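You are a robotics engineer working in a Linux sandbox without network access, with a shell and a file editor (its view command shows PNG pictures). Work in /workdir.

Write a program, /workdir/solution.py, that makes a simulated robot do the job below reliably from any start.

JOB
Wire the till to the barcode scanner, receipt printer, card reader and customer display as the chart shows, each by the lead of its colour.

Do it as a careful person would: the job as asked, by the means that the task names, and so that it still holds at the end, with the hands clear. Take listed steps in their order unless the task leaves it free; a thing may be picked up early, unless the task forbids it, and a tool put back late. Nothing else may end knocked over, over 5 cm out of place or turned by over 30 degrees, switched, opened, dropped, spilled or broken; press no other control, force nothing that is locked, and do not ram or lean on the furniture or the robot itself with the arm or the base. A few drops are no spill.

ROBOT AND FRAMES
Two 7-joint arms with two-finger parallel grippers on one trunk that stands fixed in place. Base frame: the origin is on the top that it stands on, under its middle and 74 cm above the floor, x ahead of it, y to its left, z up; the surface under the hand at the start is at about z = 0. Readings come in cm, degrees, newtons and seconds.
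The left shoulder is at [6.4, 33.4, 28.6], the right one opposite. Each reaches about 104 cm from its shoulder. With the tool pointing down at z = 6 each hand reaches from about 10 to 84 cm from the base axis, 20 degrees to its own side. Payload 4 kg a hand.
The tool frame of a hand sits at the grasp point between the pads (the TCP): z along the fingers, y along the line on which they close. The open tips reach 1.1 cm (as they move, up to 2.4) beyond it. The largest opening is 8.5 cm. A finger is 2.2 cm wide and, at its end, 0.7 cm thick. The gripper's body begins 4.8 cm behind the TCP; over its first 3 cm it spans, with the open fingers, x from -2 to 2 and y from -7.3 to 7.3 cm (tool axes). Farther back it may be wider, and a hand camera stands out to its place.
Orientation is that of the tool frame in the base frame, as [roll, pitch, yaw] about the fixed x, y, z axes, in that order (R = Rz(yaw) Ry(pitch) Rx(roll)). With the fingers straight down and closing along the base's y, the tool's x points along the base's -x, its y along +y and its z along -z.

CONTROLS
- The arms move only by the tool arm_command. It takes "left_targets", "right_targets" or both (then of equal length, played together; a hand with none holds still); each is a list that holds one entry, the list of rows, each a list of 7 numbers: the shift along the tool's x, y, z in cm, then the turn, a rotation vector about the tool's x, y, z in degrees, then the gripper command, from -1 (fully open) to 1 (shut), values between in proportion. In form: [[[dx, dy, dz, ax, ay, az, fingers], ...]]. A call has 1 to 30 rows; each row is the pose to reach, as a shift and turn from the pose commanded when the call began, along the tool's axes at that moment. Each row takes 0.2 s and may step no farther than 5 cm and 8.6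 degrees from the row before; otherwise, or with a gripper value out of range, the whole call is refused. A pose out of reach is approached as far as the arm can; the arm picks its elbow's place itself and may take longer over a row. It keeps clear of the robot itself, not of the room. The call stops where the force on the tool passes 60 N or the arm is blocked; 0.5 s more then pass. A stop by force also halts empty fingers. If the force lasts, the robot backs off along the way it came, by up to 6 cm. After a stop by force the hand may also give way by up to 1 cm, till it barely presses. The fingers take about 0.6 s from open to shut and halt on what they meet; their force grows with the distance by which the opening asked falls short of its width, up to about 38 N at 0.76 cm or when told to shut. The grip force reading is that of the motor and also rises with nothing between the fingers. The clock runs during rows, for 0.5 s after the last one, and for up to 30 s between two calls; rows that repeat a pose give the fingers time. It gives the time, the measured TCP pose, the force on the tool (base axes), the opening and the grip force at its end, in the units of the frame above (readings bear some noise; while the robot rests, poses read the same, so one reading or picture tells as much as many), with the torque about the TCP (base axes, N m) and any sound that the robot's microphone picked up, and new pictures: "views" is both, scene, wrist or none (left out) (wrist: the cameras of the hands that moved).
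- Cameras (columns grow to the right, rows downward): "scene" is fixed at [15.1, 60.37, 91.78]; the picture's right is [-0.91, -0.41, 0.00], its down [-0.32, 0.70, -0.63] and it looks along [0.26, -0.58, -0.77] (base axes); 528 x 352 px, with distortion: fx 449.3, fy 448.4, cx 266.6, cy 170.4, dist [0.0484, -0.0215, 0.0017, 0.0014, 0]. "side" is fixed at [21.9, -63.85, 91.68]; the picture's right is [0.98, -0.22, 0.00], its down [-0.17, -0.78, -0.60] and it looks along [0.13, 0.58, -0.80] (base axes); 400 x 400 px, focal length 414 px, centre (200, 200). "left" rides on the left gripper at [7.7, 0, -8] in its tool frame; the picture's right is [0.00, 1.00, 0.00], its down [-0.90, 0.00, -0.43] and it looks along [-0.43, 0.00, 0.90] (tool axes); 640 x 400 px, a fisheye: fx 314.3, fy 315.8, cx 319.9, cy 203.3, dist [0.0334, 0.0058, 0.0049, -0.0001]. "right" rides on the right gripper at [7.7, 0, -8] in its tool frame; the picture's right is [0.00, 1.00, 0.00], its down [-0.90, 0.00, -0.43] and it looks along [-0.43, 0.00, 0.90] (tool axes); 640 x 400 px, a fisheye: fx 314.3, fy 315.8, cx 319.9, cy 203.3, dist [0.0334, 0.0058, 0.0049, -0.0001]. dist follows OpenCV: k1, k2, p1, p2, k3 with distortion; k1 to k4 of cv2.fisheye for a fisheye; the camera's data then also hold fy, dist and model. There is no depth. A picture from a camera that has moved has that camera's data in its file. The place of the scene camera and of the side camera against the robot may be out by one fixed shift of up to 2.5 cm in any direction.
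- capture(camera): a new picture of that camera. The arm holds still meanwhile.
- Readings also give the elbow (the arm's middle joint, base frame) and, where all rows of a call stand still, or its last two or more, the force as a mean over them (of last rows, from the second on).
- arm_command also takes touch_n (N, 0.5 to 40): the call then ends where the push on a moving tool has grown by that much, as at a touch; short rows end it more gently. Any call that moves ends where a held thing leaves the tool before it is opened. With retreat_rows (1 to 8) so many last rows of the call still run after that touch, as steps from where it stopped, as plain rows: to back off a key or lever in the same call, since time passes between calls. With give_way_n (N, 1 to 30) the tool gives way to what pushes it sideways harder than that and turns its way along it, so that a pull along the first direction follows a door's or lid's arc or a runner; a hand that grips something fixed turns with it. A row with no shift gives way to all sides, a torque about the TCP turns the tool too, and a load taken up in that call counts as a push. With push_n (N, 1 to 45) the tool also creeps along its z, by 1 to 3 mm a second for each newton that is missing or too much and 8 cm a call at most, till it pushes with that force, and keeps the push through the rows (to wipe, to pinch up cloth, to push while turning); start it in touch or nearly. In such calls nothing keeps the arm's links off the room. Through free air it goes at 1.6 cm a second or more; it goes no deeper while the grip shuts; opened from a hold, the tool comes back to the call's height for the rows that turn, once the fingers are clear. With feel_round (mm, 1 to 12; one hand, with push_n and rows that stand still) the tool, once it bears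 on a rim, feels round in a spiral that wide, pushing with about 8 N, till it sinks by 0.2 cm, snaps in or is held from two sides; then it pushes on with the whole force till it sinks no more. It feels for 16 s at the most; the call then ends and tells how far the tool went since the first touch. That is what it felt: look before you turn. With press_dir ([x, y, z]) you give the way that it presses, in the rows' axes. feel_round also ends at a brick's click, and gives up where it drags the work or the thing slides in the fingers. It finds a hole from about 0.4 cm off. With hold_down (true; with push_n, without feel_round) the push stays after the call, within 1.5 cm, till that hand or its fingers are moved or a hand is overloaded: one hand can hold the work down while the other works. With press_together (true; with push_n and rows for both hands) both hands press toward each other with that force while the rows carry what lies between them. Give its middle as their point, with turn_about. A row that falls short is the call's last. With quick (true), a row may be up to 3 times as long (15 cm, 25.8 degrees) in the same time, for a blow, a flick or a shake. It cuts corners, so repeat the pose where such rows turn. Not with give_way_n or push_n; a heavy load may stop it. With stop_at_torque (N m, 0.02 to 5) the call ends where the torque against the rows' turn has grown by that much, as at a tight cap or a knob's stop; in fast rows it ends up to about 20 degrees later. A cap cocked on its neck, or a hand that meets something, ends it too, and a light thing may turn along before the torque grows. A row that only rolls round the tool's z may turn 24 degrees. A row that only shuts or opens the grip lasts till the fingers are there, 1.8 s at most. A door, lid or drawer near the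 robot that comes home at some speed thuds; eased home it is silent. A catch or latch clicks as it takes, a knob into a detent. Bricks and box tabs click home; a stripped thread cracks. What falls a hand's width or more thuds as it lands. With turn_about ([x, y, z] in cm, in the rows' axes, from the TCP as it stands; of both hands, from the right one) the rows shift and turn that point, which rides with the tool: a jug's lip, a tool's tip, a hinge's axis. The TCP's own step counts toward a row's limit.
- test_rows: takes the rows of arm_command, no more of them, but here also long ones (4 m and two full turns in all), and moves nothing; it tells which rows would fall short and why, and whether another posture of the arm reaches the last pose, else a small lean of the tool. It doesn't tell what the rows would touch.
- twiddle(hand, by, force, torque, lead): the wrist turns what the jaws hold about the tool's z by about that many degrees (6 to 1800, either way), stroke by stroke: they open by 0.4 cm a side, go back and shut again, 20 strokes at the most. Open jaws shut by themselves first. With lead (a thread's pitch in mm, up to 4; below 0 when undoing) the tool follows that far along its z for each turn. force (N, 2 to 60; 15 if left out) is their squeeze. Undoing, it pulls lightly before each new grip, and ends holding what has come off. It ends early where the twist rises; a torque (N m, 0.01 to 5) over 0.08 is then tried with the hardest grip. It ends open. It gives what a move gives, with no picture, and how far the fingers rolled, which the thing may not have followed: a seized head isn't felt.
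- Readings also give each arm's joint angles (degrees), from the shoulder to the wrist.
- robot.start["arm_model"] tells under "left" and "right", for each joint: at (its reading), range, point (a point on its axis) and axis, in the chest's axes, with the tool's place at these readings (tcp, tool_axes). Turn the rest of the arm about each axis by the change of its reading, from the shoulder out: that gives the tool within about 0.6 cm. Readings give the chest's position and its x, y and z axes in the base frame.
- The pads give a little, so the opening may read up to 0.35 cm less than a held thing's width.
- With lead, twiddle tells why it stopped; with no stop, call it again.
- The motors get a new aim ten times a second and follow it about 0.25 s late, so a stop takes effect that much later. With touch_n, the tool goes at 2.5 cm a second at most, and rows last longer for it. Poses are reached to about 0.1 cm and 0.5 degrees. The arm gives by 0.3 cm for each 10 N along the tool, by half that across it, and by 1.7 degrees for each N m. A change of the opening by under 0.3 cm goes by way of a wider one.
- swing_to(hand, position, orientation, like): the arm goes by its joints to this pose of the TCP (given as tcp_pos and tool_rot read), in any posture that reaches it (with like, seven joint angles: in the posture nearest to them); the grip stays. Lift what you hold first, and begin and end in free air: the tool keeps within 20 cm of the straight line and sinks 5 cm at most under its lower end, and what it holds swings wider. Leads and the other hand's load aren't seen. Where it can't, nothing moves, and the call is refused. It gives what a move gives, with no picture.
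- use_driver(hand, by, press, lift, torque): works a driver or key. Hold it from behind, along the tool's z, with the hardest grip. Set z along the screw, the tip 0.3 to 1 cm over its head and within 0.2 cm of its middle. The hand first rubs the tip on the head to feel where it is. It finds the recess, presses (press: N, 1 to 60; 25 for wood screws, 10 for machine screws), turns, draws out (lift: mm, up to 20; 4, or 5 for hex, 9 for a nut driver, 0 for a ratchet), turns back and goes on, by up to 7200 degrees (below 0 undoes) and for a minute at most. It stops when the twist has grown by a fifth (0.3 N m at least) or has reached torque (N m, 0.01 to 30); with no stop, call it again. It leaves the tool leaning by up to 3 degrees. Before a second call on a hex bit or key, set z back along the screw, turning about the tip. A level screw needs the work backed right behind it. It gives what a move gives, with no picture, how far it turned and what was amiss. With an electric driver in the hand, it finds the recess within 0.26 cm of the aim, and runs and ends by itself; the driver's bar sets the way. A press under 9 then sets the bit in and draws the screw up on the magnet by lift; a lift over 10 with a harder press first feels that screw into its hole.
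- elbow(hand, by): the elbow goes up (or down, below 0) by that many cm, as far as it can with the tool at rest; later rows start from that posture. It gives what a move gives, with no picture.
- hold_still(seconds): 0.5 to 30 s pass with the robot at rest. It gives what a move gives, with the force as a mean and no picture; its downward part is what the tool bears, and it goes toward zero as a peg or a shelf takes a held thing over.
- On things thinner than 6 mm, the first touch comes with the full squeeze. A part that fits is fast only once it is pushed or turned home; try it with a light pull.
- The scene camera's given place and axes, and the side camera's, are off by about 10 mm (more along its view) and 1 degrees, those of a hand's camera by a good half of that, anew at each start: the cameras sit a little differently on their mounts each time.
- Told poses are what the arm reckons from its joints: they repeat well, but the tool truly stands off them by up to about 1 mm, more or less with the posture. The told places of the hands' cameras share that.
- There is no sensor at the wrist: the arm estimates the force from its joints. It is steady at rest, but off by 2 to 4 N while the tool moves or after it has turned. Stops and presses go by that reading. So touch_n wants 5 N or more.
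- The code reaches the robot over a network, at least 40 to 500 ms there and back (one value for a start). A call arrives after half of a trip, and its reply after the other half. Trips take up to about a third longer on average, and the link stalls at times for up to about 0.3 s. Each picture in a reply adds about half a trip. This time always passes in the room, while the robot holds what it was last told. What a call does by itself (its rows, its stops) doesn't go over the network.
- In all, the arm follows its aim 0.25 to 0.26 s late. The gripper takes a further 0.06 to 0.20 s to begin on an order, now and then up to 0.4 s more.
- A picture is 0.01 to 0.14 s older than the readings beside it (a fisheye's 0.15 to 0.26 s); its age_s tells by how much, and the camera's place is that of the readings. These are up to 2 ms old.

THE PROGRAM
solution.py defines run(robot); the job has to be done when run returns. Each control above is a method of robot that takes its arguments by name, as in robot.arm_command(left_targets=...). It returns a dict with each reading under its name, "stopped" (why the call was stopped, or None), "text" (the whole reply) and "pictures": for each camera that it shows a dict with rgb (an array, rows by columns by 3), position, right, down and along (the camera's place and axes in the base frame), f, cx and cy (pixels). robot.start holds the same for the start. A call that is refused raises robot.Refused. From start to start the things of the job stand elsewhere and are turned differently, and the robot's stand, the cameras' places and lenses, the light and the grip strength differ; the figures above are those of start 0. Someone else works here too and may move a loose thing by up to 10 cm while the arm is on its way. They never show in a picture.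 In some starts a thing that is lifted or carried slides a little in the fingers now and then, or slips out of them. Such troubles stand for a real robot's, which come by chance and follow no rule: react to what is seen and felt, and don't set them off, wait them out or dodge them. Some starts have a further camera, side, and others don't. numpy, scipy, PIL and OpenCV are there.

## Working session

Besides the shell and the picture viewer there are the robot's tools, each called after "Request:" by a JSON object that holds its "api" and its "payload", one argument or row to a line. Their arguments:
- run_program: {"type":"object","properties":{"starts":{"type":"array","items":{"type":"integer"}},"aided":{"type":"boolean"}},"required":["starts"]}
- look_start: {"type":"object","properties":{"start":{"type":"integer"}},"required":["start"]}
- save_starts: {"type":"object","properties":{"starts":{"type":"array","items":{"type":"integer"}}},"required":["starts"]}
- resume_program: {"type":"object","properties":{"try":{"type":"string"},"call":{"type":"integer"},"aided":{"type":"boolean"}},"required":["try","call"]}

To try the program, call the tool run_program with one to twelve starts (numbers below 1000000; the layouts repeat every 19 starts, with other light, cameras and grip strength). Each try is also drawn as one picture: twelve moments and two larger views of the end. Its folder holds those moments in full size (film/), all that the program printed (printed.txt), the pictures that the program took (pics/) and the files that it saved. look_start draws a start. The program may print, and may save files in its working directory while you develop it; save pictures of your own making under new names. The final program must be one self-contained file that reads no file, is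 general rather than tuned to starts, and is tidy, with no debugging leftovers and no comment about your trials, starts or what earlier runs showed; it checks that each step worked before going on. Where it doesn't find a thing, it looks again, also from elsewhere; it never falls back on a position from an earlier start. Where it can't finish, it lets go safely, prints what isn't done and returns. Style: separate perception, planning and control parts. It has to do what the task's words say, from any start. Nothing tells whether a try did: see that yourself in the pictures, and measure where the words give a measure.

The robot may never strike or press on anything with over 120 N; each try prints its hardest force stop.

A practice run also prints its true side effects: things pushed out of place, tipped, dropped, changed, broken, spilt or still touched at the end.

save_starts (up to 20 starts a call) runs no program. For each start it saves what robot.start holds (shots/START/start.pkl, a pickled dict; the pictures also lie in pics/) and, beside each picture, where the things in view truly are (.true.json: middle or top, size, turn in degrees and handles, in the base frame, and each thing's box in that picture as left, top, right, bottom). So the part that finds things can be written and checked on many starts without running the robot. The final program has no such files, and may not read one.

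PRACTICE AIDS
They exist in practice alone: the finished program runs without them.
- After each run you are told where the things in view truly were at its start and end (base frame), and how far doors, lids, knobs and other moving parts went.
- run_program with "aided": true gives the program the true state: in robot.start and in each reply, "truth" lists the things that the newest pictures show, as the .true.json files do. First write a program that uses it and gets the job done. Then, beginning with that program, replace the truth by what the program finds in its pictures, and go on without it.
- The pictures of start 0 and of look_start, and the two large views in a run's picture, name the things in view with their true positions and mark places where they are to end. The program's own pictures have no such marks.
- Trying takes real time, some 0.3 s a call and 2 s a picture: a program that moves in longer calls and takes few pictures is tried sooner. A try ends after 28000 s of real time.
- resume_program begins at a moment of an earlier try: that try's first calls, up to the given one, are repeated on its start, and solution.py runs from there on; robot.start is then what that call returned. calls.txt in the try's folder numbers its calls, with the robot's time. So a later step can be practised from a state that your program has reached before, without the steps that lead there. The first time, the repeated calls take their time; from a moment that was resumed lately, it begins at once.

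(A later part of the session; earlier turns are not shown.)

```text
#767   check ('green', 'till') [-0.11  0.04 -0.26]
#769   check ('red', 'till') [ 0.03 -0.02 -0.29]
#772   check ('red', 'device') [0.13 0.02 1.  ]
#772   check ('yellow', 'device') [ 0.06 -0.03  1.65]
#772 All four leads are plugged in at both ends.
wall 3894 cpu 313 sim 2041.7 calls 773 pics 151

start 104: the program ran to its end; ended at 866 s after 349 calls; force stops 0; side effects: none; picture: runs/021_start104/film.png
truly, at the start (base frame, cm): red lead middle [31.0, -24.5, 0.3]; red plug middle [24.5, -9.0, 0.6], turned 31.0 degrees; red plug middle [20.4, -11.4, 0.6], turned 31.0 degrees; yellow lead middle [35.9, -17.0, 0.4]; yellow plug middle [33.9, 0.0, 0.6], turned 29.0 degrees; yellow plug middle [29.7, -2.3, 0.6], turned 29.0 degrees; blue lead middle [24.6, 26.8, 0.3]; blue plug middle [26.6, 9.9, 0.7], turned 179.0 degrees; blue plug middle [21.8, 10.0, 0.7], turned 179.0 degrees; green lead middle [33.7, 29.1, 0.3]; green plug middle [34.9, 12.3, 0.6], turned 176.0 degrees; green plug middle [30.1, 12.6, 0.6], turned 176.0 degrees; card reader middle [49.5, -21.0, 4.0], turned -90.0 degrees; till middle [49.5, 0.0, 9.7], turned -90.0 degrees; receipt printer middle [47.3, 22.6, 4.7], turned -94.0 degrees; customer display middle [49.5, -34.5, 7.3], turned -90.0 degrees
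truly, at the end (base frame, cm): red lead middle [28.4, 16.2, 1.1]; red plug middle [41.6, -2.9, 2.8], turned -90.0 degrees; red plug middle [41.7, 36.0, 2.8], turned -90.0 degrees; yellow lead middle [24.9, 15.7, 0.8]; yellow plug middle [41.6, 8.7, 2.8], turned -90.0 degrees; yellow plug middle [40.5, 23.0, 2.8], turned -93.0 degrees; blue lead middle [26.0, -8.5, 1.0]; blue plug middle [41.8, 2.9, 2.8], turned -90.0 degrees; blue plug middle [41.8, -21.0, 2.8], turned -90.0 degrees; green lead middle [26.5, -20.5, 0.9]; green plug middle [41.7, -8.7, 2.8], turned -90.0 degrees; green plug middle [41.6, -34.5, 2.8], turned -91.0 degrees; receipt printer middle [48.5, 22.6, 4.7], turned -93.0 degrees; barcode scanner middle [49.6, 36.0, 6.6], turned -90.0 degrees; till middle [49.6, 0.0, 9.7], turned -90.0 degrees; wiring chart middle [70.1, 32.6, 13.3], turned -92.0 degrees
 ] 1.95 0.24 width 0.0
#222   SETBACK the fingers missed the green lead
#224 ('green', 'device') [29.1 15.9  0.6] -115 0.94 ('right', 5.4)
#228   aside 1.0450000000000002 True
#228   shift 1.05 [30.5 19.   2.4] [32.7 15.7  2.4] right 0.94
#232   grip [-3.4  0.  -3. ] 2.4 1.08 width 0.29
      #237 arm_command thud None
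#238 ('green', 'device') [31.4 12.6  0.6] -113 0.72 ('right', 5.4)
#241   shift 0.1 [31.6 10.3  2.6] [28.7 15.5  2.6] right 0.94
#246   grip [ 1.8 -0.   0. ] 2.8 0.07 width 1.21
#252 ('green', 'device') [27.7 17.   0.6] -56 0.72 ('right', 4.5)
#261   grip [-0.3  0.  -0. ] 2.8 0.0 width 1.15
#267   sight True [ 42.91 -34.62   2.79] -0.3 [ 42.88 -34.58   2.79] 0.0
#270   slip [0.15 1.05] 1.15
#270   line up [-0.01  0.05 -0.    0.    0.   -0.  ]
      #273 arm_command snap None
#273   push {'push_n': 20.0} [ 0.11  0.   -0.03 -0.1   1.3  -0.2 ] [-21.6, -0.1, 6.3] snap
#277   check ('green', 'device') [ 0.02 -0.    0.11]
#277 ('blue', 'till') [29.3 12.7  0.7] -136 0.96 ('right', 5.9)
#287   grip [-0.3  0.  -0. ] 3.2 0.0 width 1.6
#291   sight True [42.86  2.84  2.8 ] 0.0 [42.88  2.82  2.8 ] 0.0
#294   slip [0.08 2.96] 1.6
#294   line up [ 0.   -0.01 -0.    0.    0.    0.  ]
      #297 arm_command snap None
#297   push {'push_n': 20.0} [ 0.11  0.04 -0.03 -0.1   1.5   0.28] [-20.1, -3.4, 6.9] snap
#301   check ('blue', 'till') [ 0.05 -0.03 -0.13]
#301 ('blue', 'device') [24.3 11.1  0.7] -75 0.95 ('right', 4.9)
#305   shift 0.08 [23.6 13.9  2.4] [27.4 15.1  2.4] right 0.96
#310   grip [-2.9 -0.   3. ] 2.4 0.07 width 0.68
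#316 ('blue', 'device') [28.2 12.3  0.7] -75 0.72 ('right', 3.7)
#325   grip [-0.4  0.  -0. ] 3.2 0.0 width 1.6
#329   sight True [ 42.88 -21.08   2.8 ] -0.2 [ 42.87 -21.08   2.8 ] -0.2
#332   slip [0.13 0.64] 1.6
#332   line up [-0.03  0.04 -0.    0.    0.   -0.  ]
      #335 arm_command snap None
#335   push {'push_n': 20.0} [ 0.07 -0.06 -0.02 -0.3   1.    0.06] [-18.9, 1.2, 4.2] snap
#339   check ('blue', 'device') [-0.07  0.03  0.6 ]
#341   check ('blue', 'device') [ 0.02  0.03 -0.14]
#341   check ('green', 'device') [-0.01 -0.01  0.03]
#344   check ('yellow', 'till') [-0.06  0.02  0.55]
#344   check ('green', 'till') [0.01 0.04 0.05]
#344   check ('blue', 'till') [-0.03  0.06  0.61]
#346   check ('red', 'till') [-0.11  0.    0.05]
#349   check ('red', 'device') [-0.02 -0.01  0.04]
#349   check ('yellow', 'device') [-0.03 -0.01  0.37]
#349 All four leads are plugged in at both ends.
wall 2015 cpu 128 sim 865.4 calls 350 pics 71

start 95: the program ran to its end; ended at 639 s after 288 calls; force stops 0; side effects: none; picture: runs/021_start95/film.png
truly, at the start (base frame, cm): red lead middle [18.8, -37.7, 0.3]; red plug middle [24.9, -22.0, 0.6], turned -13.0 degrees; red plug middle [20.3, -20.9, 0.6], turned -13.0 degrees; yellow lead middle [37.0, -30.5, 0.3]; yellow plug middle [36.2, -13.3, 0.6], turned 31.0 degrees; yellow plug middle [32.1, -15.8, 0.6], turned 31.0 degrees; blue lead middle [21.3, 19.3, 0.3]; blue plug middle [27.4, 3.4, 0.7], turned -167.0 degrees; blue plug middle [22.7, 2.4, 0.7], turned -167.0 degrees; green lead middle [32.0, 12.2, 0.3]; green plug middle [37.2, -3.9, 0.6], turned -170.0 degrees; green plug middle [32.5, -4.7, 0.6], turned -170.0 degrees; customer display middle [47.0, -43.8, 7.3], turned -89.0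 degrees; receipt printer middle [49.5, 12.5, 4.7], turned -90.0 degrees; card reader middle [47.0, -31.4, 4.0], turned -93.0 degrees; barcode scanner middle [46.7, 26.8, 6.6], turned -85.0 degrees
truly, at the end (base frame, cm): red lead middle [32.5, 1.4, 1.3]; red plug middle [41.6, -13.0, 2.9], turned -88.0 degrees; red plug middle [41.4, 26.5, 2.8], turned -85.0 degrees; yellow lead middle [34.2, -4.9, 2.0]; yellow plug middle [41.6, 12.5, 2.9], turned -89.0 degrees; yellow plug middle [41.6, -1.4, 2.8], turned -90.0 degrees; blue lead middle [25.4, -18.1, 1.0]; blue plug middle [41.8, -7.1, 2.8], turned -90.0 degrees; blue plug middle [40.6, -31.1, 2.8], turned -94.0 degrees; green lead middle [31.6, -25.9, 1.5]; green plug middle [41.6, -43.6, 2.8], turned -91.0 degrees; green plug middle [41.6, -18.8, 2.8], turned -89.0 degrees; receipt printer middle [49.6, 12.5, 4.7], turned -90.0 degrees; barcode scanner middle [49.3, 27.1, 6.6], turned -85.0 degrees; till middle [49.6, -10.1, 9.7], turned -90.0 degrees; wiring chart middle [69.9, 28.2, 13.3], turned -88.0 degrees
      #174 arm_command snap None
#174   push {'push_n': 20.0} [-0.07  0.02  0.02 -0.3   1.4   0.3 ] [-20.1, -0.8, 4.2] snap
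#178   check ('blue', 'till') [-0.08 -0.05 -0.26]
#178 ('blue', 'device') [22.4  2.   0.7] -58 0.96 ('right', 6.5)
#186   grip [-0.3  0.  -0. ] 3.2 0.0 width 1.6
#191   sight True [ 40.36 -31.07   2.76] -3.7 [ 40.37 -31.05   2.77] -3.6
#194   slip [ 0.05 -0.54] 1.6
#194   line up [ 0.08  0.06 -0.    0.    0.    0.  ]
      #197 arm_command snap None
#197   push {'push_n': 20.0} [ 1.09 -0.02  0.02  0.1   0.3   0.04] [-8.1, -0.1, 3.2] snap
#201   check ('blue', 'device') [-0.21 -0.05  0.36]
#201 ('yellow', 'till') [ 32.  -15.7   0.6] 120 0.92 ('left', 5.0)
#206   shift 0.08 [ 33.6 -18.3   2.4] [ 31.7 -14.8   2.4] left 0.93
#210   grip [-2.9  0.  -3. ] 2.4 0.0 width 0.68
#216 ('yellow', 'till') [ 30.3 -12.2   0.6] 121 0.72 ('left', 2.2)
#225   grip [-1.3  0.   0. ] 2.8 0.02 width 1.73
#229   sight True [42.71 -1.32  2.79] 0.2 [42.76 -1.33  2.79] 0.2
#232   slip [-0.07  1.49] 1.73
#232   line up [ 0.14 -0.03 -0.    0.    0.   -0.  ]
      #235 arm_command snap None
#235   push {'push_n': 20.0} [ 0.22  0.01 -0.17  0.4   1.3  -0.21] [-17.4, 3.2, 0.7] snap
#239   check ('yellow', 'till') [ 0.27 -0.01 -0.36]
#239 ('yellow', 'device') [ 36.5 -12.8   0.6] 150 0.92 ('left', 5.1)
#241   shift 0.14 [ 35.  -11.7   2.5] [ 31.  -11.5   2.5] left 0.93
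#246   grip [ 1.8  0.  -0. ] 2.45 0.1 width 1.67
#252 ('yellow', 'device') [ 31.7 -13.2   0.6] 113 0.72 ('left', 3.2)
#255   stale [(array([ 30.2, -14.4,   0.6]), 165, 0.8)]
#255 ('yellow', 'device') [ 30.2 -14.4   0.6] 165 0.8 ('left', 3.9)
#263   grip [-0.7  0.   0. ] 2.45 0.46 width 1.67
#267   sight True [42.69 12.44  2.81] 0.3 [42.74 12.45  2.8 ] 0.4
#270   slip [ 0.17 -2.47] 1.67
#270   line up [ 0.13  0.04 -0.    0.    0.   -0.  ]
      #273 arm_command snap None
#273   push {'push_n': 20.0} [ 0.19  0.03 -0.07  0.21  1.3  -0.58] [-19.3, -0.3, 2.2] snap
#277   check ('yellow', 'device') [ 0.18 -0.05  0.78]
#280   check ('blue', 'device') [-0.01  0.09 -0.05]
#280   check ('green', 'device') [ 0.06  0.11 -2.52]
#284   check ('green', 'till') [0.02 0.   0.76]
#284   check ('blue', 'till') [-0.06  0.1  -0.18]
#284   check ('yellow', 'till') [-0.    0.02 -0.1 ]
#286   check ('red', 'till') [0.   0.01 1.78]
#288   check ('red', 'device') [ 0.01  0.02 -0.76]
#288   check ('yellow', 'device') [-0.02  0.02  0.83]
#288 All four leads are plugged in at both ends.
wall 1845 cpu 124 sim 639.0 calls 289 pics 60
```

```bash
cd /workdir && wc -l src/* && ls runs | tail -30 && tail -5 runs/021_start98/printed.txt runs/021_start113/printed.txt; ls runs/021_start98 runs/021_start113
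```

```text
   139 src/a_head.py
   234 src/b_view.py
   207 src/c_sockets.py
   331 src/d_plugs.py
   264 src/e_bench.py
   127 src/f_kinematics.py
   443 src/g_grasps.py
   190 src/h_arms.py
   503 src/i_job.py
    43 src/z_debug.py
  2481 total
015_start70
015_start75
016_start49
017_start49
018_start45
019_start45
020_start58
020_start59
020_start60
020_start62
020_start63
020_start64
020_start67
020_start68
020_start71
020_start79
020_start89
020_start94
021_start101
021_start102
021_start104
021_start105
021_start106
021_start108
021_start109
021_start113
021_start116
021_start95
021_start97
021_start98
runs/021_start113:
pics
printed.txt
solution.py

runs/021_start98:
pics
printed.txt
solution.pytail: option used in invalid context -- 5
```

```bash
cd /workdir && cat src/i_job*
```

```text
# ======================================================================================
# Control: the job
# ======================================================================================

MOST_STEPS = 60
MOST_SINK, MOST_PITCH = 0.6, 6.0        # how far a plug may have slipped in the fingers and still go in


@dataclass
class Load:
    """What a hand holds: the plug and the grasp as they were on the desk, and the plug in the tool frame."""
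    arm: Arm
    plug: Plug
    grasp: Grasp
    in_hand: Pose


class Wiring:
    def __init__(self, robot):
        self.rig, self.bench = Rig(robot), Bench()
        self.failures = Counter()
        self.presses = Counter()
        self.pops = 0           # how many plugs had been heard to come out at the last check
        self.load = None

    # ---- finding things ----

    def first_look(self, arm):
        """Looks over the hand's half of the desk, and finds the camera's place from the fingers."""
        shots = [(self.rig.robot.start["pictures"][arm.hand], arm.pose)]
        for place in ((30.0, 22.0, 24.0), (26.0, 26.0, 20.0), (30.0, 18.0, 30.0)):
            arm.travel(tool_pose(on_side(arm.hand, place), 0.0, 8.0))
            shots.insert(0, (arm.picture(), arm.pose))
            arm.camera = calibrate_camera(shots)
            if arm.camera is not None:
                return View(shots[0][0], arm.camera, arm.opening)
        raise Setback(f"the {arm.hand} camera doesn't show its fingers clearly")

    def survey(self):
        """Finds the eight sockets, and reads their labels from close by to see which belong together."""
        bench, looked = self.bench, []

        def look_from(*poses):
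            view = self.rig.look_from(*poses)
            print("survey view", poses[0].p.round(), len(bench.sockets), view is not None)
            if view is not None:
                bench.note_sockets(view)

        for arm in sorted(self.rig.arms.values(), key=lambda arm: abs(arm.pose.p[1])):
            view = self.first_look(arm)
            bench.note_sockets(view)
            bench.note_plugs(view)
        for back, margin in ((6.0, 0.6), (4.0, 0.4), (3.0, 0.2)):
            while not bench.row() and len(looked) < 16:
                looked.append(next_row_view(bench, looked))
                look_from(looked[-1])
            for socket in bench.lookalikes():
                look_from(*(socket_view_pose(socket, 0.0, back, 6.0 + back, lean) for lean in (25.0, 12.0)))
            if bench.work_out_wiring(margin):
                return bench.note_drapes()
        raise Setback("the sockets and their labels weren't all found")

    def search(self, colours):
        """Looks over the desk until a plug of one of the colours is found, at last a doubtful one."""
        bench, views = self.bench, []

        def found():
            return any(plug.colour in colours for plug in bench.plugs)

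        for pose in search_poses(bench):
            view = None if found() else self.rig.look_from(pose)
            if view is not None:
                print("search", colours, pose.p.round())
                bench.note_plugs(view)
                views.append(view)
        for view in views:
            if not found():
                bench.note_plugs(view, lenient=True)
        for colour in () if found() else sorted(colours):
            bench.suppose_plug(views, colour)

    def look_again(self, plug, view):
        """The plug as the view shows it; None if it is no longer there."""
        if view is not None:
            self.bench.note_plugs(view)
        same = (seen for seen in self.bench.plugs if seen.colour == plug.colour and seen.view is view
                and np.linalg.norm(seen.pose.p - plug.pose.p) < 2.5
                and abs(wrap(seen.pose.heading - plug.pose.heading)) < 25.0)
        seen = min(same, key=lambda seen: np.linalg.norm(seen.pose.p - plug.pose.p), default=None)
        if seen is None:
            self.bench.plugs = [other for other in self.bench.plugs if other is not plug]
            self.bench.missed.append(plug)
            print("  stale", [(p.pose.p.round(1), round(p.pose.heading), round(p.score, 2)) for p in self.bench.plugs if p.colour == plug.colour])
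        return seen

    def check_ports(self):
        """Looks at all plugged ports; gives those that weren't seen to hold their plug.

        These count as empty where as many plugs were heard to come out.
        """
        unsure, self.pops = set(self.bench.filled), self.rig.heard("pop")
        for port, aside in product(sorted(unsure, key=lambda port: self.bench.ports[port].p[1]), (0.0, 8.0, -8.0)):
            if port in unsure & self.bench.filled:
                view = self.rig.look_from(socket_view_pose(self.bench.ports[port], aside, 6.0, 20.0, -8.0))
                unsure = {other for other in unsure if not self.bench.check(other, view)}
        if len(unsure & self.bench.filled) <= self.plugs_lost():
            self.bench.filled -= unsure
        return unsure

    def plugs_lost(self):
        """How many more ports count as filled than plugs were heard to go in and stay."""
        return len(self.bench.filled) - self.rig.heard("snap") + self.rig.heard("pop")

    # ---- taking a plug and laying it down ----

    def grip(self, arm, plug, grasp):
        """Shuts the fingers in the grasp, and checks by their width that they hold something."""
        self.bench.tried.append(grasp.frame.p)
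        arm.close_on(grasp.tool, grasp)
        print("  grip", plug.pose.step_to(grasp.frame).round(1)[[0, 1, 5]], round(grasp.opening, 2), round(grasp.crowding, 2), "width", arm.opening)
        if arm.opening < 0.1:
            raise Setback(f"the fingers missed the {plug.colour} lead")
        self.load = Load(arm, plug, grasp, square_in_hand(arm.pose, plug))

    def lift(self):
        arm, plug = self.load.arm, self.load.plug
        self.bench.tried.pop()
        self.bench.forget(plug)
        arm.reach(arm.pose.shifted(lift_off(plug, self.load.grasp)), step=0.8, rest=0)
        arm.rise(LIFT_HEIGHT, step=2.0)
        if plug.colour in self.bench.drapes:
            self.rig.arms[other_hand(arm.hand)].park()
            print("  undrape", self.bench.drapes)
            for pose in undraping_route(self.bench, arm.pose, self.bench.drapes.pop(plug.colour)):
                arm.move(pose, rest=0)

    def ungrip(self):
        """Leaves the gripped plug where it lies, with the hand close above it."""
        arm, self.load = self.load.arm, None
        arm.release()
        arm.rise(CLOSE_HEIGHT)

    def regrip(self, views):
        """Takes a plug that lies on its edge anew, with the hand rolled."""
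        arm, plug = self.load.arm, self.load.plug
        roll = 0.0 if plug.shape.round else roll_of(views, plug)
        print("  roll", roll)
        if abs(roll) < 8.0:
            self.load = None
        else:
            self.rig.arms[other_hand(arm.hand)].park()
            grasp = rolled_grasp(self.bench, arm, plug, roll)
            if grasp is not None:
                self.ungrip()
                self.grip(arm, replace(plug, pose=at_height(plug.pose, rolled(plug, roll).pose.p[2])), grasp)
                if arm.holds(grasp.width):
                    return
            self.bench.forget(plug)
        raise Setback(f"the fingers don't hold the {plug.colour} plug by its sides")

    def hand_over(self, plan):
        """Passes the load to the other hand."""
        giver, plug, taker = self.load.arm, self.load.plug, self.rig.arms[plan.taker.hand]
        hold = handover_grasps(plug)[1]
        giver.carry([plan.offer], then=backed(plan.offer, 12.0))
        giver.reach(plan.offer)
        taker.travel(plan.taker.route[0], plan.taker.joints)
        try:
            taker.close_on(plan.take, hold)
            print("  taken", taker.opening, giver.opening, taker.reading("contact_force"), giver.reading("contact_force"), plan.take.step_to(taker.pose).round(2))
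            if not taker.holds(hold.width):
                raise Setback(f"the {taker.hand} hand didn't get hold of the {plug.colour} plug")
            self.load = Load(taker, plug, hold, square_in_hand(hold.tool, plug))
        finally:
            idle = giver if self.load.arm is taker else taker
            idle.release()
            idle.move(backed(idle.pose, 12.0), step=1.0, rest=0)
            idle.park()

    def turn_over(self, socket):
        """Gets a plug that lies on its narrow side into a hand the right way round."""
        arm, plug = self.load.arm, self.load.plug
        plan = plan_handover(self.bench, plug, socket, self.rig.joints)
        print("  handover", plan and (plan.giver.hand, plan.offer.p.round(), round(plan.giver.cost, 1), round(plan.taker.cost, 1)))
        if plan is None:
            self.lift()
            self.put_away(margin=14.0)
            raise Setback(f"there was no room to turn the {plug.colour} plug over")
        self.ungrip()
        plug = fit_on_side([arm.look()], plug)
        giver, grasp = self.rig.take(plan.giver), handover_grasps(plug)[0]
        self.grip(giver, plug, grasp)
        if not giver.holds(grasp.width):
            self.load = None
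            raise Setback(f"the {plug.colour} plug no longer lies on its side")
        self.lift()
        self.hand_over(plan)

    def look_closer(self, arm, plug, grasp):
        """From just above the grasp: the plug's place made surer, and the views that show it."""
        arm.reach(at_height(grasp.tool, CLOSE_HEIGHT), opening=grasp.opening)
        views = [plug.view, arm.look()]
        seen = fit_on_desk(views[1:], plug)
        if seen.score < DOUBTFUL or np.linalg.norm(seen.pose.p - plug.pose.p) > 0.8:
            self.bench.note_plugs(views[1])
            raise Setback(f"the {plug.colour} plug has moved")
        both = fit_on_desk(views, seen)
        across = plug.pose.step_to(both.pose) * (0.3, 1, 0, 0, 0, 1)
        return replace(plug, pose=plug.pose.nudged(across)), views

    def pick(self, arm, plug, grasp, views, socket):
        """Lifts the plug by its narrow sides; the fingers' width tells how it lies."""
        self.grip(arm, plug, grasp)
        if not plug.shape.round and arm.holds(plug.shape.height):
            return self.turn_over(socket)
        if not arm.holds(grasp.width):
            self.regrip(views)
        self.lift()

    def set_down(self, tool, plug):
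        """Lowers the load to the tool's pose or until it touches, and notes where the plug should now lie."""
        arm, self.load = self.load.arm, None
        arm.move(tool.shifted(0.1 * UP), step=0.6, touch_n=8.0)
        arm.release()
        arm.move(backed(arm.pose, APPROACH), rest=0)
        if plug is not None:
            self.bench.plugs.append(replace(plug, twin=None, score=SURE + 0.1))

    def put_away(self, margin=7.0):
        """Lays the load down on a clear spot near the hand, if it can by the margin away from the appliances."""
        arm = self.load.arm
        arm.rise()
        laying = plan_laying(self.bench, arm.look(), self.load, margin)
        if laying is None:
            raise Setback(f"there is no clear spot for the {self.load.plug.colour} plug")
        route, there = laying
        print("  put away", there.pose.p.round(1))
        for pose in route[:-1]:
            arm.reach(pose, rest=0)
        self.set_down(route[-1], there)

    def let_go(self):
        """Lays down whatever a hand still holds, and lifts both hands clear."""
        if self.load is not None and self.load.arm.opening > 0.15:
            with suppress(Setback):
                self.put_away()
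        self.load = None
        for arm in self.rig.arms.values():
            if arm.asked_opening == 0.0:
                if arm.opening > 0.15 and arm.pose.p[2] > 3.5:
                    arm.move(at_height(arm.pose, 2.7), step=1.0, touch_n=8.0)
                arm.release()
            arm.rise()

    def rake(self, arm, start, end):
        self.bench.tried.append(start.p)
        arm.reach(start.shifted(2.5 * UP), opening=0.0, step=3.0)
        arm.move(start, step=0.4, touch_n=6.0)
        arm.move(at_height(end, min(arm.pose.p[2], end.p[2] + 0.3)), step=0.6, touch_n=15.0)
        arm.move(arm.pose.shifted(0.4 * (start.p - end.p) / np.linalg.norm(start.p - end.p)), rest=0)
        arm.move(at_height(arm.pose, 8.0), opening=0.5, rest=0)

    def shift(self, move, plug, result):
        """Carries out a manoeuvre on the plug, which is then expected at the result."""
        print("  shift" if move.grasp else "  rake", round(move.cost, 2), move.route[0].p.round(1), move.route[-1].p.round(1), move.task.hand, round(plug.score, 2))
        arm = self.rig.take(move.task)
        self.bench.shifts[plug.colour] += 1
        if move.grasp is None:
            self.rake(arm, *move.route)
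            self.bench.forget(plug)
            self.bench.plugs.append(result)
        else:
            self.grip(arm, plug, move.grasp)
            self.bench.forget(plug)
            if not all(arm.move(pose, step=1.0, rest=0, touch_n=9.0) for pose in move.route[1:-1]):
                self.set_down(at_height(arm.pose, move.route[-1].p[2]), None)
                raise Setback(f"the {plug.colour} lead is caught")
            self.set_down(move.route[-1], result)

    def worth_it(self, move, port):
        """Whether to risk a manoeuvre; a poor one is taken only after the port has been put off."""
        return move is not None and move.cost < 2.0 + self.failures[port]

    def free(self, plug, port):
        """Moves a plug that can't be taken to its socket from where it lies; a view from aside shows more cable."""
        socket = self.bench.ports[port]
        move = plan_manoeuvre(self.bench, plug, socket, self.rig.able_at(plug.pose.p))
        if move is None or move.cost > 0.55:
            seen = self.look_again(plug, self.rig.look_from(*overhead_poses(plug)[1:]))
            print("  aside", move and move.cost, seen is not None)
            move = cheapest(move, seen and plan_manoeuvre(self.bench, seen, socket, self.rig.able_at(plug.pose.p)))
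        if not self.worth_it(move, port):
            self.bench.forget(plug)
            raise Setback(f"there is no way to get at the {plug.colour} plug")
        self.shift(move, plug, move.result)

    def dig_out(self, plug, port, view):
        """Draws a lead by its cable from under what hides its plug, and looks for that plug there."""
        move = plan_tug(self.bench, view, plug.colour, plug.pose.p, self.rig.joints)
        if not self.worth_it(move, port):
            raise Setback(f"there is no way to uncover the {plug.colour} plug")
        self.shift(move, plug, None)
        view = self.rig.look_from(*overhead_poses(replace(move.result, pose=at_height(move.grasp.frame, 0.5))))
        if view is not None:
            self.bench.note_plugs(view)

    def clear_socket(self, socket):
        """Draws away any cable that hangs before a socket."""
        for _ in range(3):
            view = self.rig.look_from(socket_view_pose(socket, 0.0, 5.0, 20.0, -8.0))
            colour = view and cable_before(view, socket)
            print("  before socket", colour)
            move = colour and plan_tug(self.bench, view, colour, socket.p, self.rig.joints)
            if move is None or move.cost > 2.0:
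                return
            self.shift(move, Plug(colour, level_pose(socket.p, 0.0)), None)

    # ---- plugging in ----

    def sight_socket(self, port):
        """Carries the plug to where the hand sees its socket, and measures that anew."""
        arm = self.load.arm
        side = np.copysign(7.0, seated_pose(self.bench.ports[port]).local(arm.pose.p)[1])
        for aside, back, height in ((side, 7.0, TRAVEL_HEIGHT), (-side, 7.0, TRAVEL_HEIGHT), (side, 14.0, 22.0)):
            socket = self.bench.ports[port]
            arm.carry([socket_view_pose(socket, y, back, height) for y in (aside, -aside, 0.0)],
                      then=seated_pose(socket) @ self.load.in_hand.inverse())
            ok = self.bench.refresh(port, arm.look())
            print("  sight", ok, socket.p.round(2), round(socket.heading, 1), self.bench.ports[port].p.round(2), round(self.bench.ports[port].heading, 1))
            if ok:
                return

    def line_up(self, socket):
        """Brings the plug before the socket, and from there measures the hole and how the plug sits."""
        load, arm, plug = self.load, self.load.arm, self.load.plug
        arm.reach(seated_pose(socket, 3.5).shifted(6.0 * UP) @ load.in_hand.inverse(), step=3.0, rest=0)
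        front = seated_pose(socket, plug.shape.tip + 1.4) @ load.in_hand.inverse()
        arm.reach(front.nudged([0.0, 0.3 * arm.camera.true.p[1], 0.0, 0.0, 0.0, 0.0]), step=1.0, touch_n=15.0)
        view = arm.look()
        slip = slip_of(view, replace(plug, pose=load.in_hand)) if arm.holds(load.grasp.width) else None
        print("  slip", slip and np.round(slip, 2), arm.opening)
        if slip is None or abs(slip[0]) > MOST_SINK or abs(slip[1]) > MOST_PITCH:
            raise Setback(f"the {plug.colour} plug has slipped in the fingers")
        load.in_hand = load.in_hand.shifted((slip[0] - np.clip(slip[0], -0.06, 0.06)) * UP)
        seen = measure_between_fingers(view, socket, replace(plug, pose=view.tool @ load.in_hand))
        print("  line up", seen and seated_pose(socket).step_to(seated_pose(seen)).round(2))
        if seen is None:
            raise Setback(f"the {plug.colour} plug's socket isn't where it was")
        return seen

    def sweep(self, socket):
        """Comes down close before the socket, to press any cable that hangs there out of the way."""
        tip = socket.shape.tip
        for short, z in ((tip + 1.4, 2.4), (tip + 0.3, 2.4), (tip + 0.3, -1.1), (tip + 0.3, 0.0)):
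            pose = seated_pose(socket, short).shifted(z * UP) @ self.load.in_hand.inverse()
            self.load.arm.move(pose, step=0.6, touch_n=8.0)

    def push_home(self, socket):
        """Pushes the plug in until it snaps; a loose device first slides back against the rail."""
        arm, in_hand, tip = self.load.arm, self.load.in_hand, socket.shape.tip
        snaps = self.rig.heard("snap")
        for short, step in ((tip + 0.3, 0.5), (tip - 0.3, 0.2)):
            arm.move(seated_pose(socket, short) @ in_hand.inverse(), step=step)
        pushes = [{"push_n": 20.0}] * 2 + [{"push_n": 24.0, "feel_round": 4.0}, {"push_n": 26.0}]
        while pushes and seated_pose(socket).local((arm.pose @ in_hand).p)[0] < 3.5:
            before = arm.pose
            arm.push(ahead(socket.heading), **pushes[0])
            print("  push", pushes[0], seated_pose(socket).step_to(arm.pose @ in_hand).round(2), arm.reading("contact_force"), self.rig.sounds[-1])
            if self.rig.heard("snap") > snaps:
                return True
            if (arm.pose.p - before.p) @ ahead(socket.heading) < 0.5:
                pushes.pop(0)
        return False

    def plug_in(self, port):
        bench, arm = self.bench, self.load.arm
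        for again in (False, True):
            self.sight_socket(port)
            socket = self.line_up(bench.ports[port])
            if again:
                self.sweep(socket)
            if self.push_home(socket):
                break
            arm.move(arm.pose.shifted(-4.0 * ahead(socket.heading)), step=0.6)
            arm.rise(LIFT_HEIGHT)
        else:
            self.let_go()
            if port[1] == TILL:
                self.clear_socket(socket)
            raise Setback(f"the {port[0]} plug didn't go home in the {port[1]}")
        bench.filled.add(port)
        bench.shifts[port[0]] = 0
        in_hand, self.load = self.load.in_hand, None
        self.leave_seated(arm, in_hand, port, socket)

    def press_home(self, port):
        """Takes hold of a plug that a pull has left askew or proud of its socket, and pushes it fully home."""
        socket = self.bench.ports[port]
        plug = Plug(port[0], seated_pose(socket, self.bench.proud[port]))
        grasp = body_grasps(plug, (-0.7,))[0]
        tool = grasp.tool.shifted((SOCKET_HEIGHT - plug.shape.height / 2) * UP)
        task = assign(through(socket_view_pose(socket), at_height(tool, LIFT_HEIGHT), tool), self.rig.joints)
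        self.presses[port] += 1
        print("  press", port, self.bench.proud[port], task and task.hand)
        if task is not None:
            arm = self.rig.take(task)
            arm.reach(at_height(tool, LIFT_HEIGHT), opening=grasp.opening, rest=0)
            arm.close_on(tool, grasp)
            in_hand = square_in_hand(arm.pose, plug)
            if arm.opening < 0.1:
                self.bench.filled.discard(port)
            if not arm.holds(grasp.width):
                arm.release()
                raise Setback(f"the fingers didn't get hold of the {port[0]} plug in the {port[1]}")
            arm.push(ahead(socket.heading), push_n=15.0)
            print("  pressed", seated_pose(socket).step_to(arm.pose @ in_hand).round(2), arm.reading("contact_force"))
            self.leave_seated(arm, in_hand, port, socket)

    def leave_seated(self, arm, in_hand, port, socket):
        """Lets go of a plug that was pushed home, and looks at how it sits and at what lies before it."""
        slid = (arm.pose @ in_hand).p - seated_pose(socket).p
        self.bench.ports[port] = replace(socket, p=socket.p + slid * (1, 1, 0))
        arm.release()
        arm.move(arm.pose.shifted(6.0 * UP - 0.8 * ahead(socket.heading)), rest=0)
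        arm.move(socket_view_pose(socket, 0.0, 9.0, 22.0, -8.0), step=4.0, rest=0)
        view = arm.look()
        self.bench.check(port, view, just_pressed=True)
        self.bench.note_plugs(view)

    # ---- the whole ----

    def connect(self, plug, port):
        """One step toward having this plug in this port."""
        task = assign(plugging_route(plug, self.bench.ports[port]), self.rig.able_at(plug.pose.p))
        print(port, plug.pose.p.round(1), round(plug.pose.heading), round(plug.score, 2), task and (task.hand, round(task.cost, 1)))
        arm = task and self.rig.take(task)
        view = arm.look() if arm else self.rig.look_from(*overhead_poses(plug))
        seen = self.look_again(plug, view)
        grasp = arm and seen and direct_grasp(self.bench, [view], seen, slack=0.6)
        if grasp is not None:
            seen, views = self.look_closer(arm, seen, grasp)
            grasp = direct_grasp(self.bench, views, seen)
        if grasp is not None:
            self.pick(arm, seen, grasp, views, self.bench.ports[port])
            self.plug_in(port)
        elif seen is not None:
            self.free(seen, port)
        elif view is not None and self.bench.buried(plug):
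            self.dig_out(plug, port, view)

    def step(self):
        """Goes on with the port that suits best; a lead that is half done comes first."""
        bench = self.bench
        wanted = {colour for colour, _ in bench.open_ports()}
        half_done = {colour for colour in wanted if len(bench.open_ports(colour)) == 1 and not self.failures[colour]}
        self.search(half_done or wanted)
        self.failures.update(half_done - {plug.colour for plug in bench.plugs})
        task = next_task(bench, self.failures, self.rig.joints)
        if task is None:
            self.failures["search"] += 1
            raise Setback("no loose plug is in sight")
        plug, port = task
        try:
            self.connect(plug, port)
        except Setback:
            self.failures[port] += 1
            raise

    def work(self):
        """Does the job; gives the ports that aren't known to hold their plug."""
        self.survey()
        for port, s in self.bench.ports.items():
            print(port, s.p.round(2), round(s.heading, 1), round(s.error, 2))
        for _ in range(MOST_STEPS):
            try:
                if not self.bench.open_ports() or self.rig.heard("pop") > self.pops and self.plugs_lost() > 0:
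                    unsure = self.check_ports()
                proud = [port for port in self.bench.proud if self.presses[port] < 2]
                if self.bench.open_ports():
                    self.step()
                elif not proud:
                    return sorted(unsure.union(self.bench.proud))
                else:
                    for port in proud:
                        self.press_home(port)
            except Setback as setback:
                print("  SETBACK", setback)
                self.let_go()
                if self.failures["search"] > 1:
                    break
        return self.bench.open_ports()


def run(robot):
    job = Wiring(robot)
    try:
        missing = [f"the {colour} lead isn't seen to be home in the {end}" for colour, end in job.work()]
    except Setback as setback:
        missing = [str(setback)]
    with suppress(Setback):
        job.let_go()
    print("Not done: " + "; ".join(missing) if missing else "All four leads are plugged in at both ends.")
```

```bash
cd /workdir && for s in 98 113; do echo == $s; wc -l runs/021_start$s/printed.txt; tail -n 14 runs/021_start$s/printed.txt | cut -c1-220; ls runs/021_start$s/pics | wc -l; done; for s in 60 71; do echo == $s; wc -l runs/020_start$s/printed.txt; tail -n 6 runs/020_start$s/printed.txt | cut -c1-220; done
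```

```text
== 98
77 runs/021_start98/printed.txt
#196 ('yellow', 'device') [35.6 14.3  0.6] 49 0.72 ('left', 5.5)
#205   grip [-0.4  0.   0. ] 3.3 0.0 width 1.72
#210   sight True [40.15 32.81  2.81] 2.9 [40.18 32.78  2.81] 2.9
#213   slip [ 0.11 -5.76] 1.72
#213   line up [ 0.12  0.01 -0.    0.    0.   -0.  ]
      #216 arm_command snap None
#216   push {'push_n': 20.0} [ 0.34  0.04  0.04  0.    1.1  -0.19] [-13.4, 1.9, 3.6] snap
#220   check ('yellow', 'device') [ 0.02 -0.15  0.84]
#220 ('blue', 'device') [33.7 31.2  0.7] -70 0.85 ('right', 6.7)
#229   shift 0.16 [32.5 35.2  2.4] [31.  27.3  2.4] left 0.91
#239   grip [-3.9  0.  -0. ] 1.6 0.02 width 0.2
#245 ('blue', 'device') [32.3 23.6  0.7] -71 0.72 ('right', 4.5)
#258   grip [-0.4 -0.  -0. ] 3.2 0.02 width 1.6
#263   sight True [ 40.53 -11.34   2.8 ] -7.3 [ 40.54 -11.29   2.8 ] -7.1
100
== 113
72 runs/021_start113/printed.txt
#181   shift 0.18 [23.9  3.   2.4] [27.6  1.4  2.4] left 0.92
#185   grip [-4.9  0.1 -3. ] 2.4 0.0 width 0.29
#190 ('red', 'device') [23.   3.2  0.6] 159 0.72 ('left', 8.3)
#193   shift 0.09 [24.9  3.2  2.4] [28.9  2.9  2.4] left 0.92
#197   grip [-3.4  0.   0. ] 1.6 0.07 width 0.6
#203 ('red', 'device') [25.5  2.9  0.6] 180 0.72 ('left', 8.6)
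#206   stale [(array([23.6,  5.4,  0.6]), 156, 0.93)]
#206 ('red', 'device') [23.6  5.4  0.6] 156 0.93 ('left', 8.0)
#208   shift 0.09 [26.7  4.   2.4] [30.7  4.4  2.4] left 0.93
#212   grip [-3.4  0.  -0. ] 1.6 0.02 width 0.56
#218 ('red', 'device') [27.3  3.8  0.6] -169 0.72 ('left', 3.1)
#223   shift 0.08 [29.1  4.9  2.4] [32.2  2.4  2.4] left 0.93
#228   grip [-2.9 -0.  -0. ] 2.4 0.02 width 0.68
#234 ('red', 'device') [29.6  1.1  0.6] -154 0.72 ('left', 2.8)
86
== 60
82 runs/020_start60/printed.txt
#223   shift 4.56 [35.1 17.   2.4] [35.7 23.   2.4] right 0.72
      #233 arm_command None stopped in row 7 (right hand): the force on the tool changed by as much as was asked; the commanded pose now lies on the row's line, as far along as the tool got
#233   SETBACK the right fingers came down on something
#234 ('yellow', 'device') [40.3 -0.4  0.6] 84 0.94 ('left', 6.8)
#243   shift 0.16 [39.8 -4.3  2.4] [33.9 -3.3  2.4] left 0.93
#247   grip [-3.9  0.  -3. ] 2.4 0.0 width 0.23
== 71
77 runs/020_start71/printed.txt
#235   check ('yellow', 'device') -0.12
#235 ('red', 'till') [24.  13.9  0.6] 77 0.88 ('right', 6.7)
#244   shift 0.2 [22.8  8.4  2.4] [25.6  5.5  2.4] left 0.91
#257   grip [-5.9  0.1 -3. ] 1.6 0.07 width 0.32
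#262 ('red', 'till') [21.3  9.5  0.6] 137 0.72 ('left', 5.1)
#271   grip [-0.3  0.   0. ] 3.3 0.0 width 1.71
```

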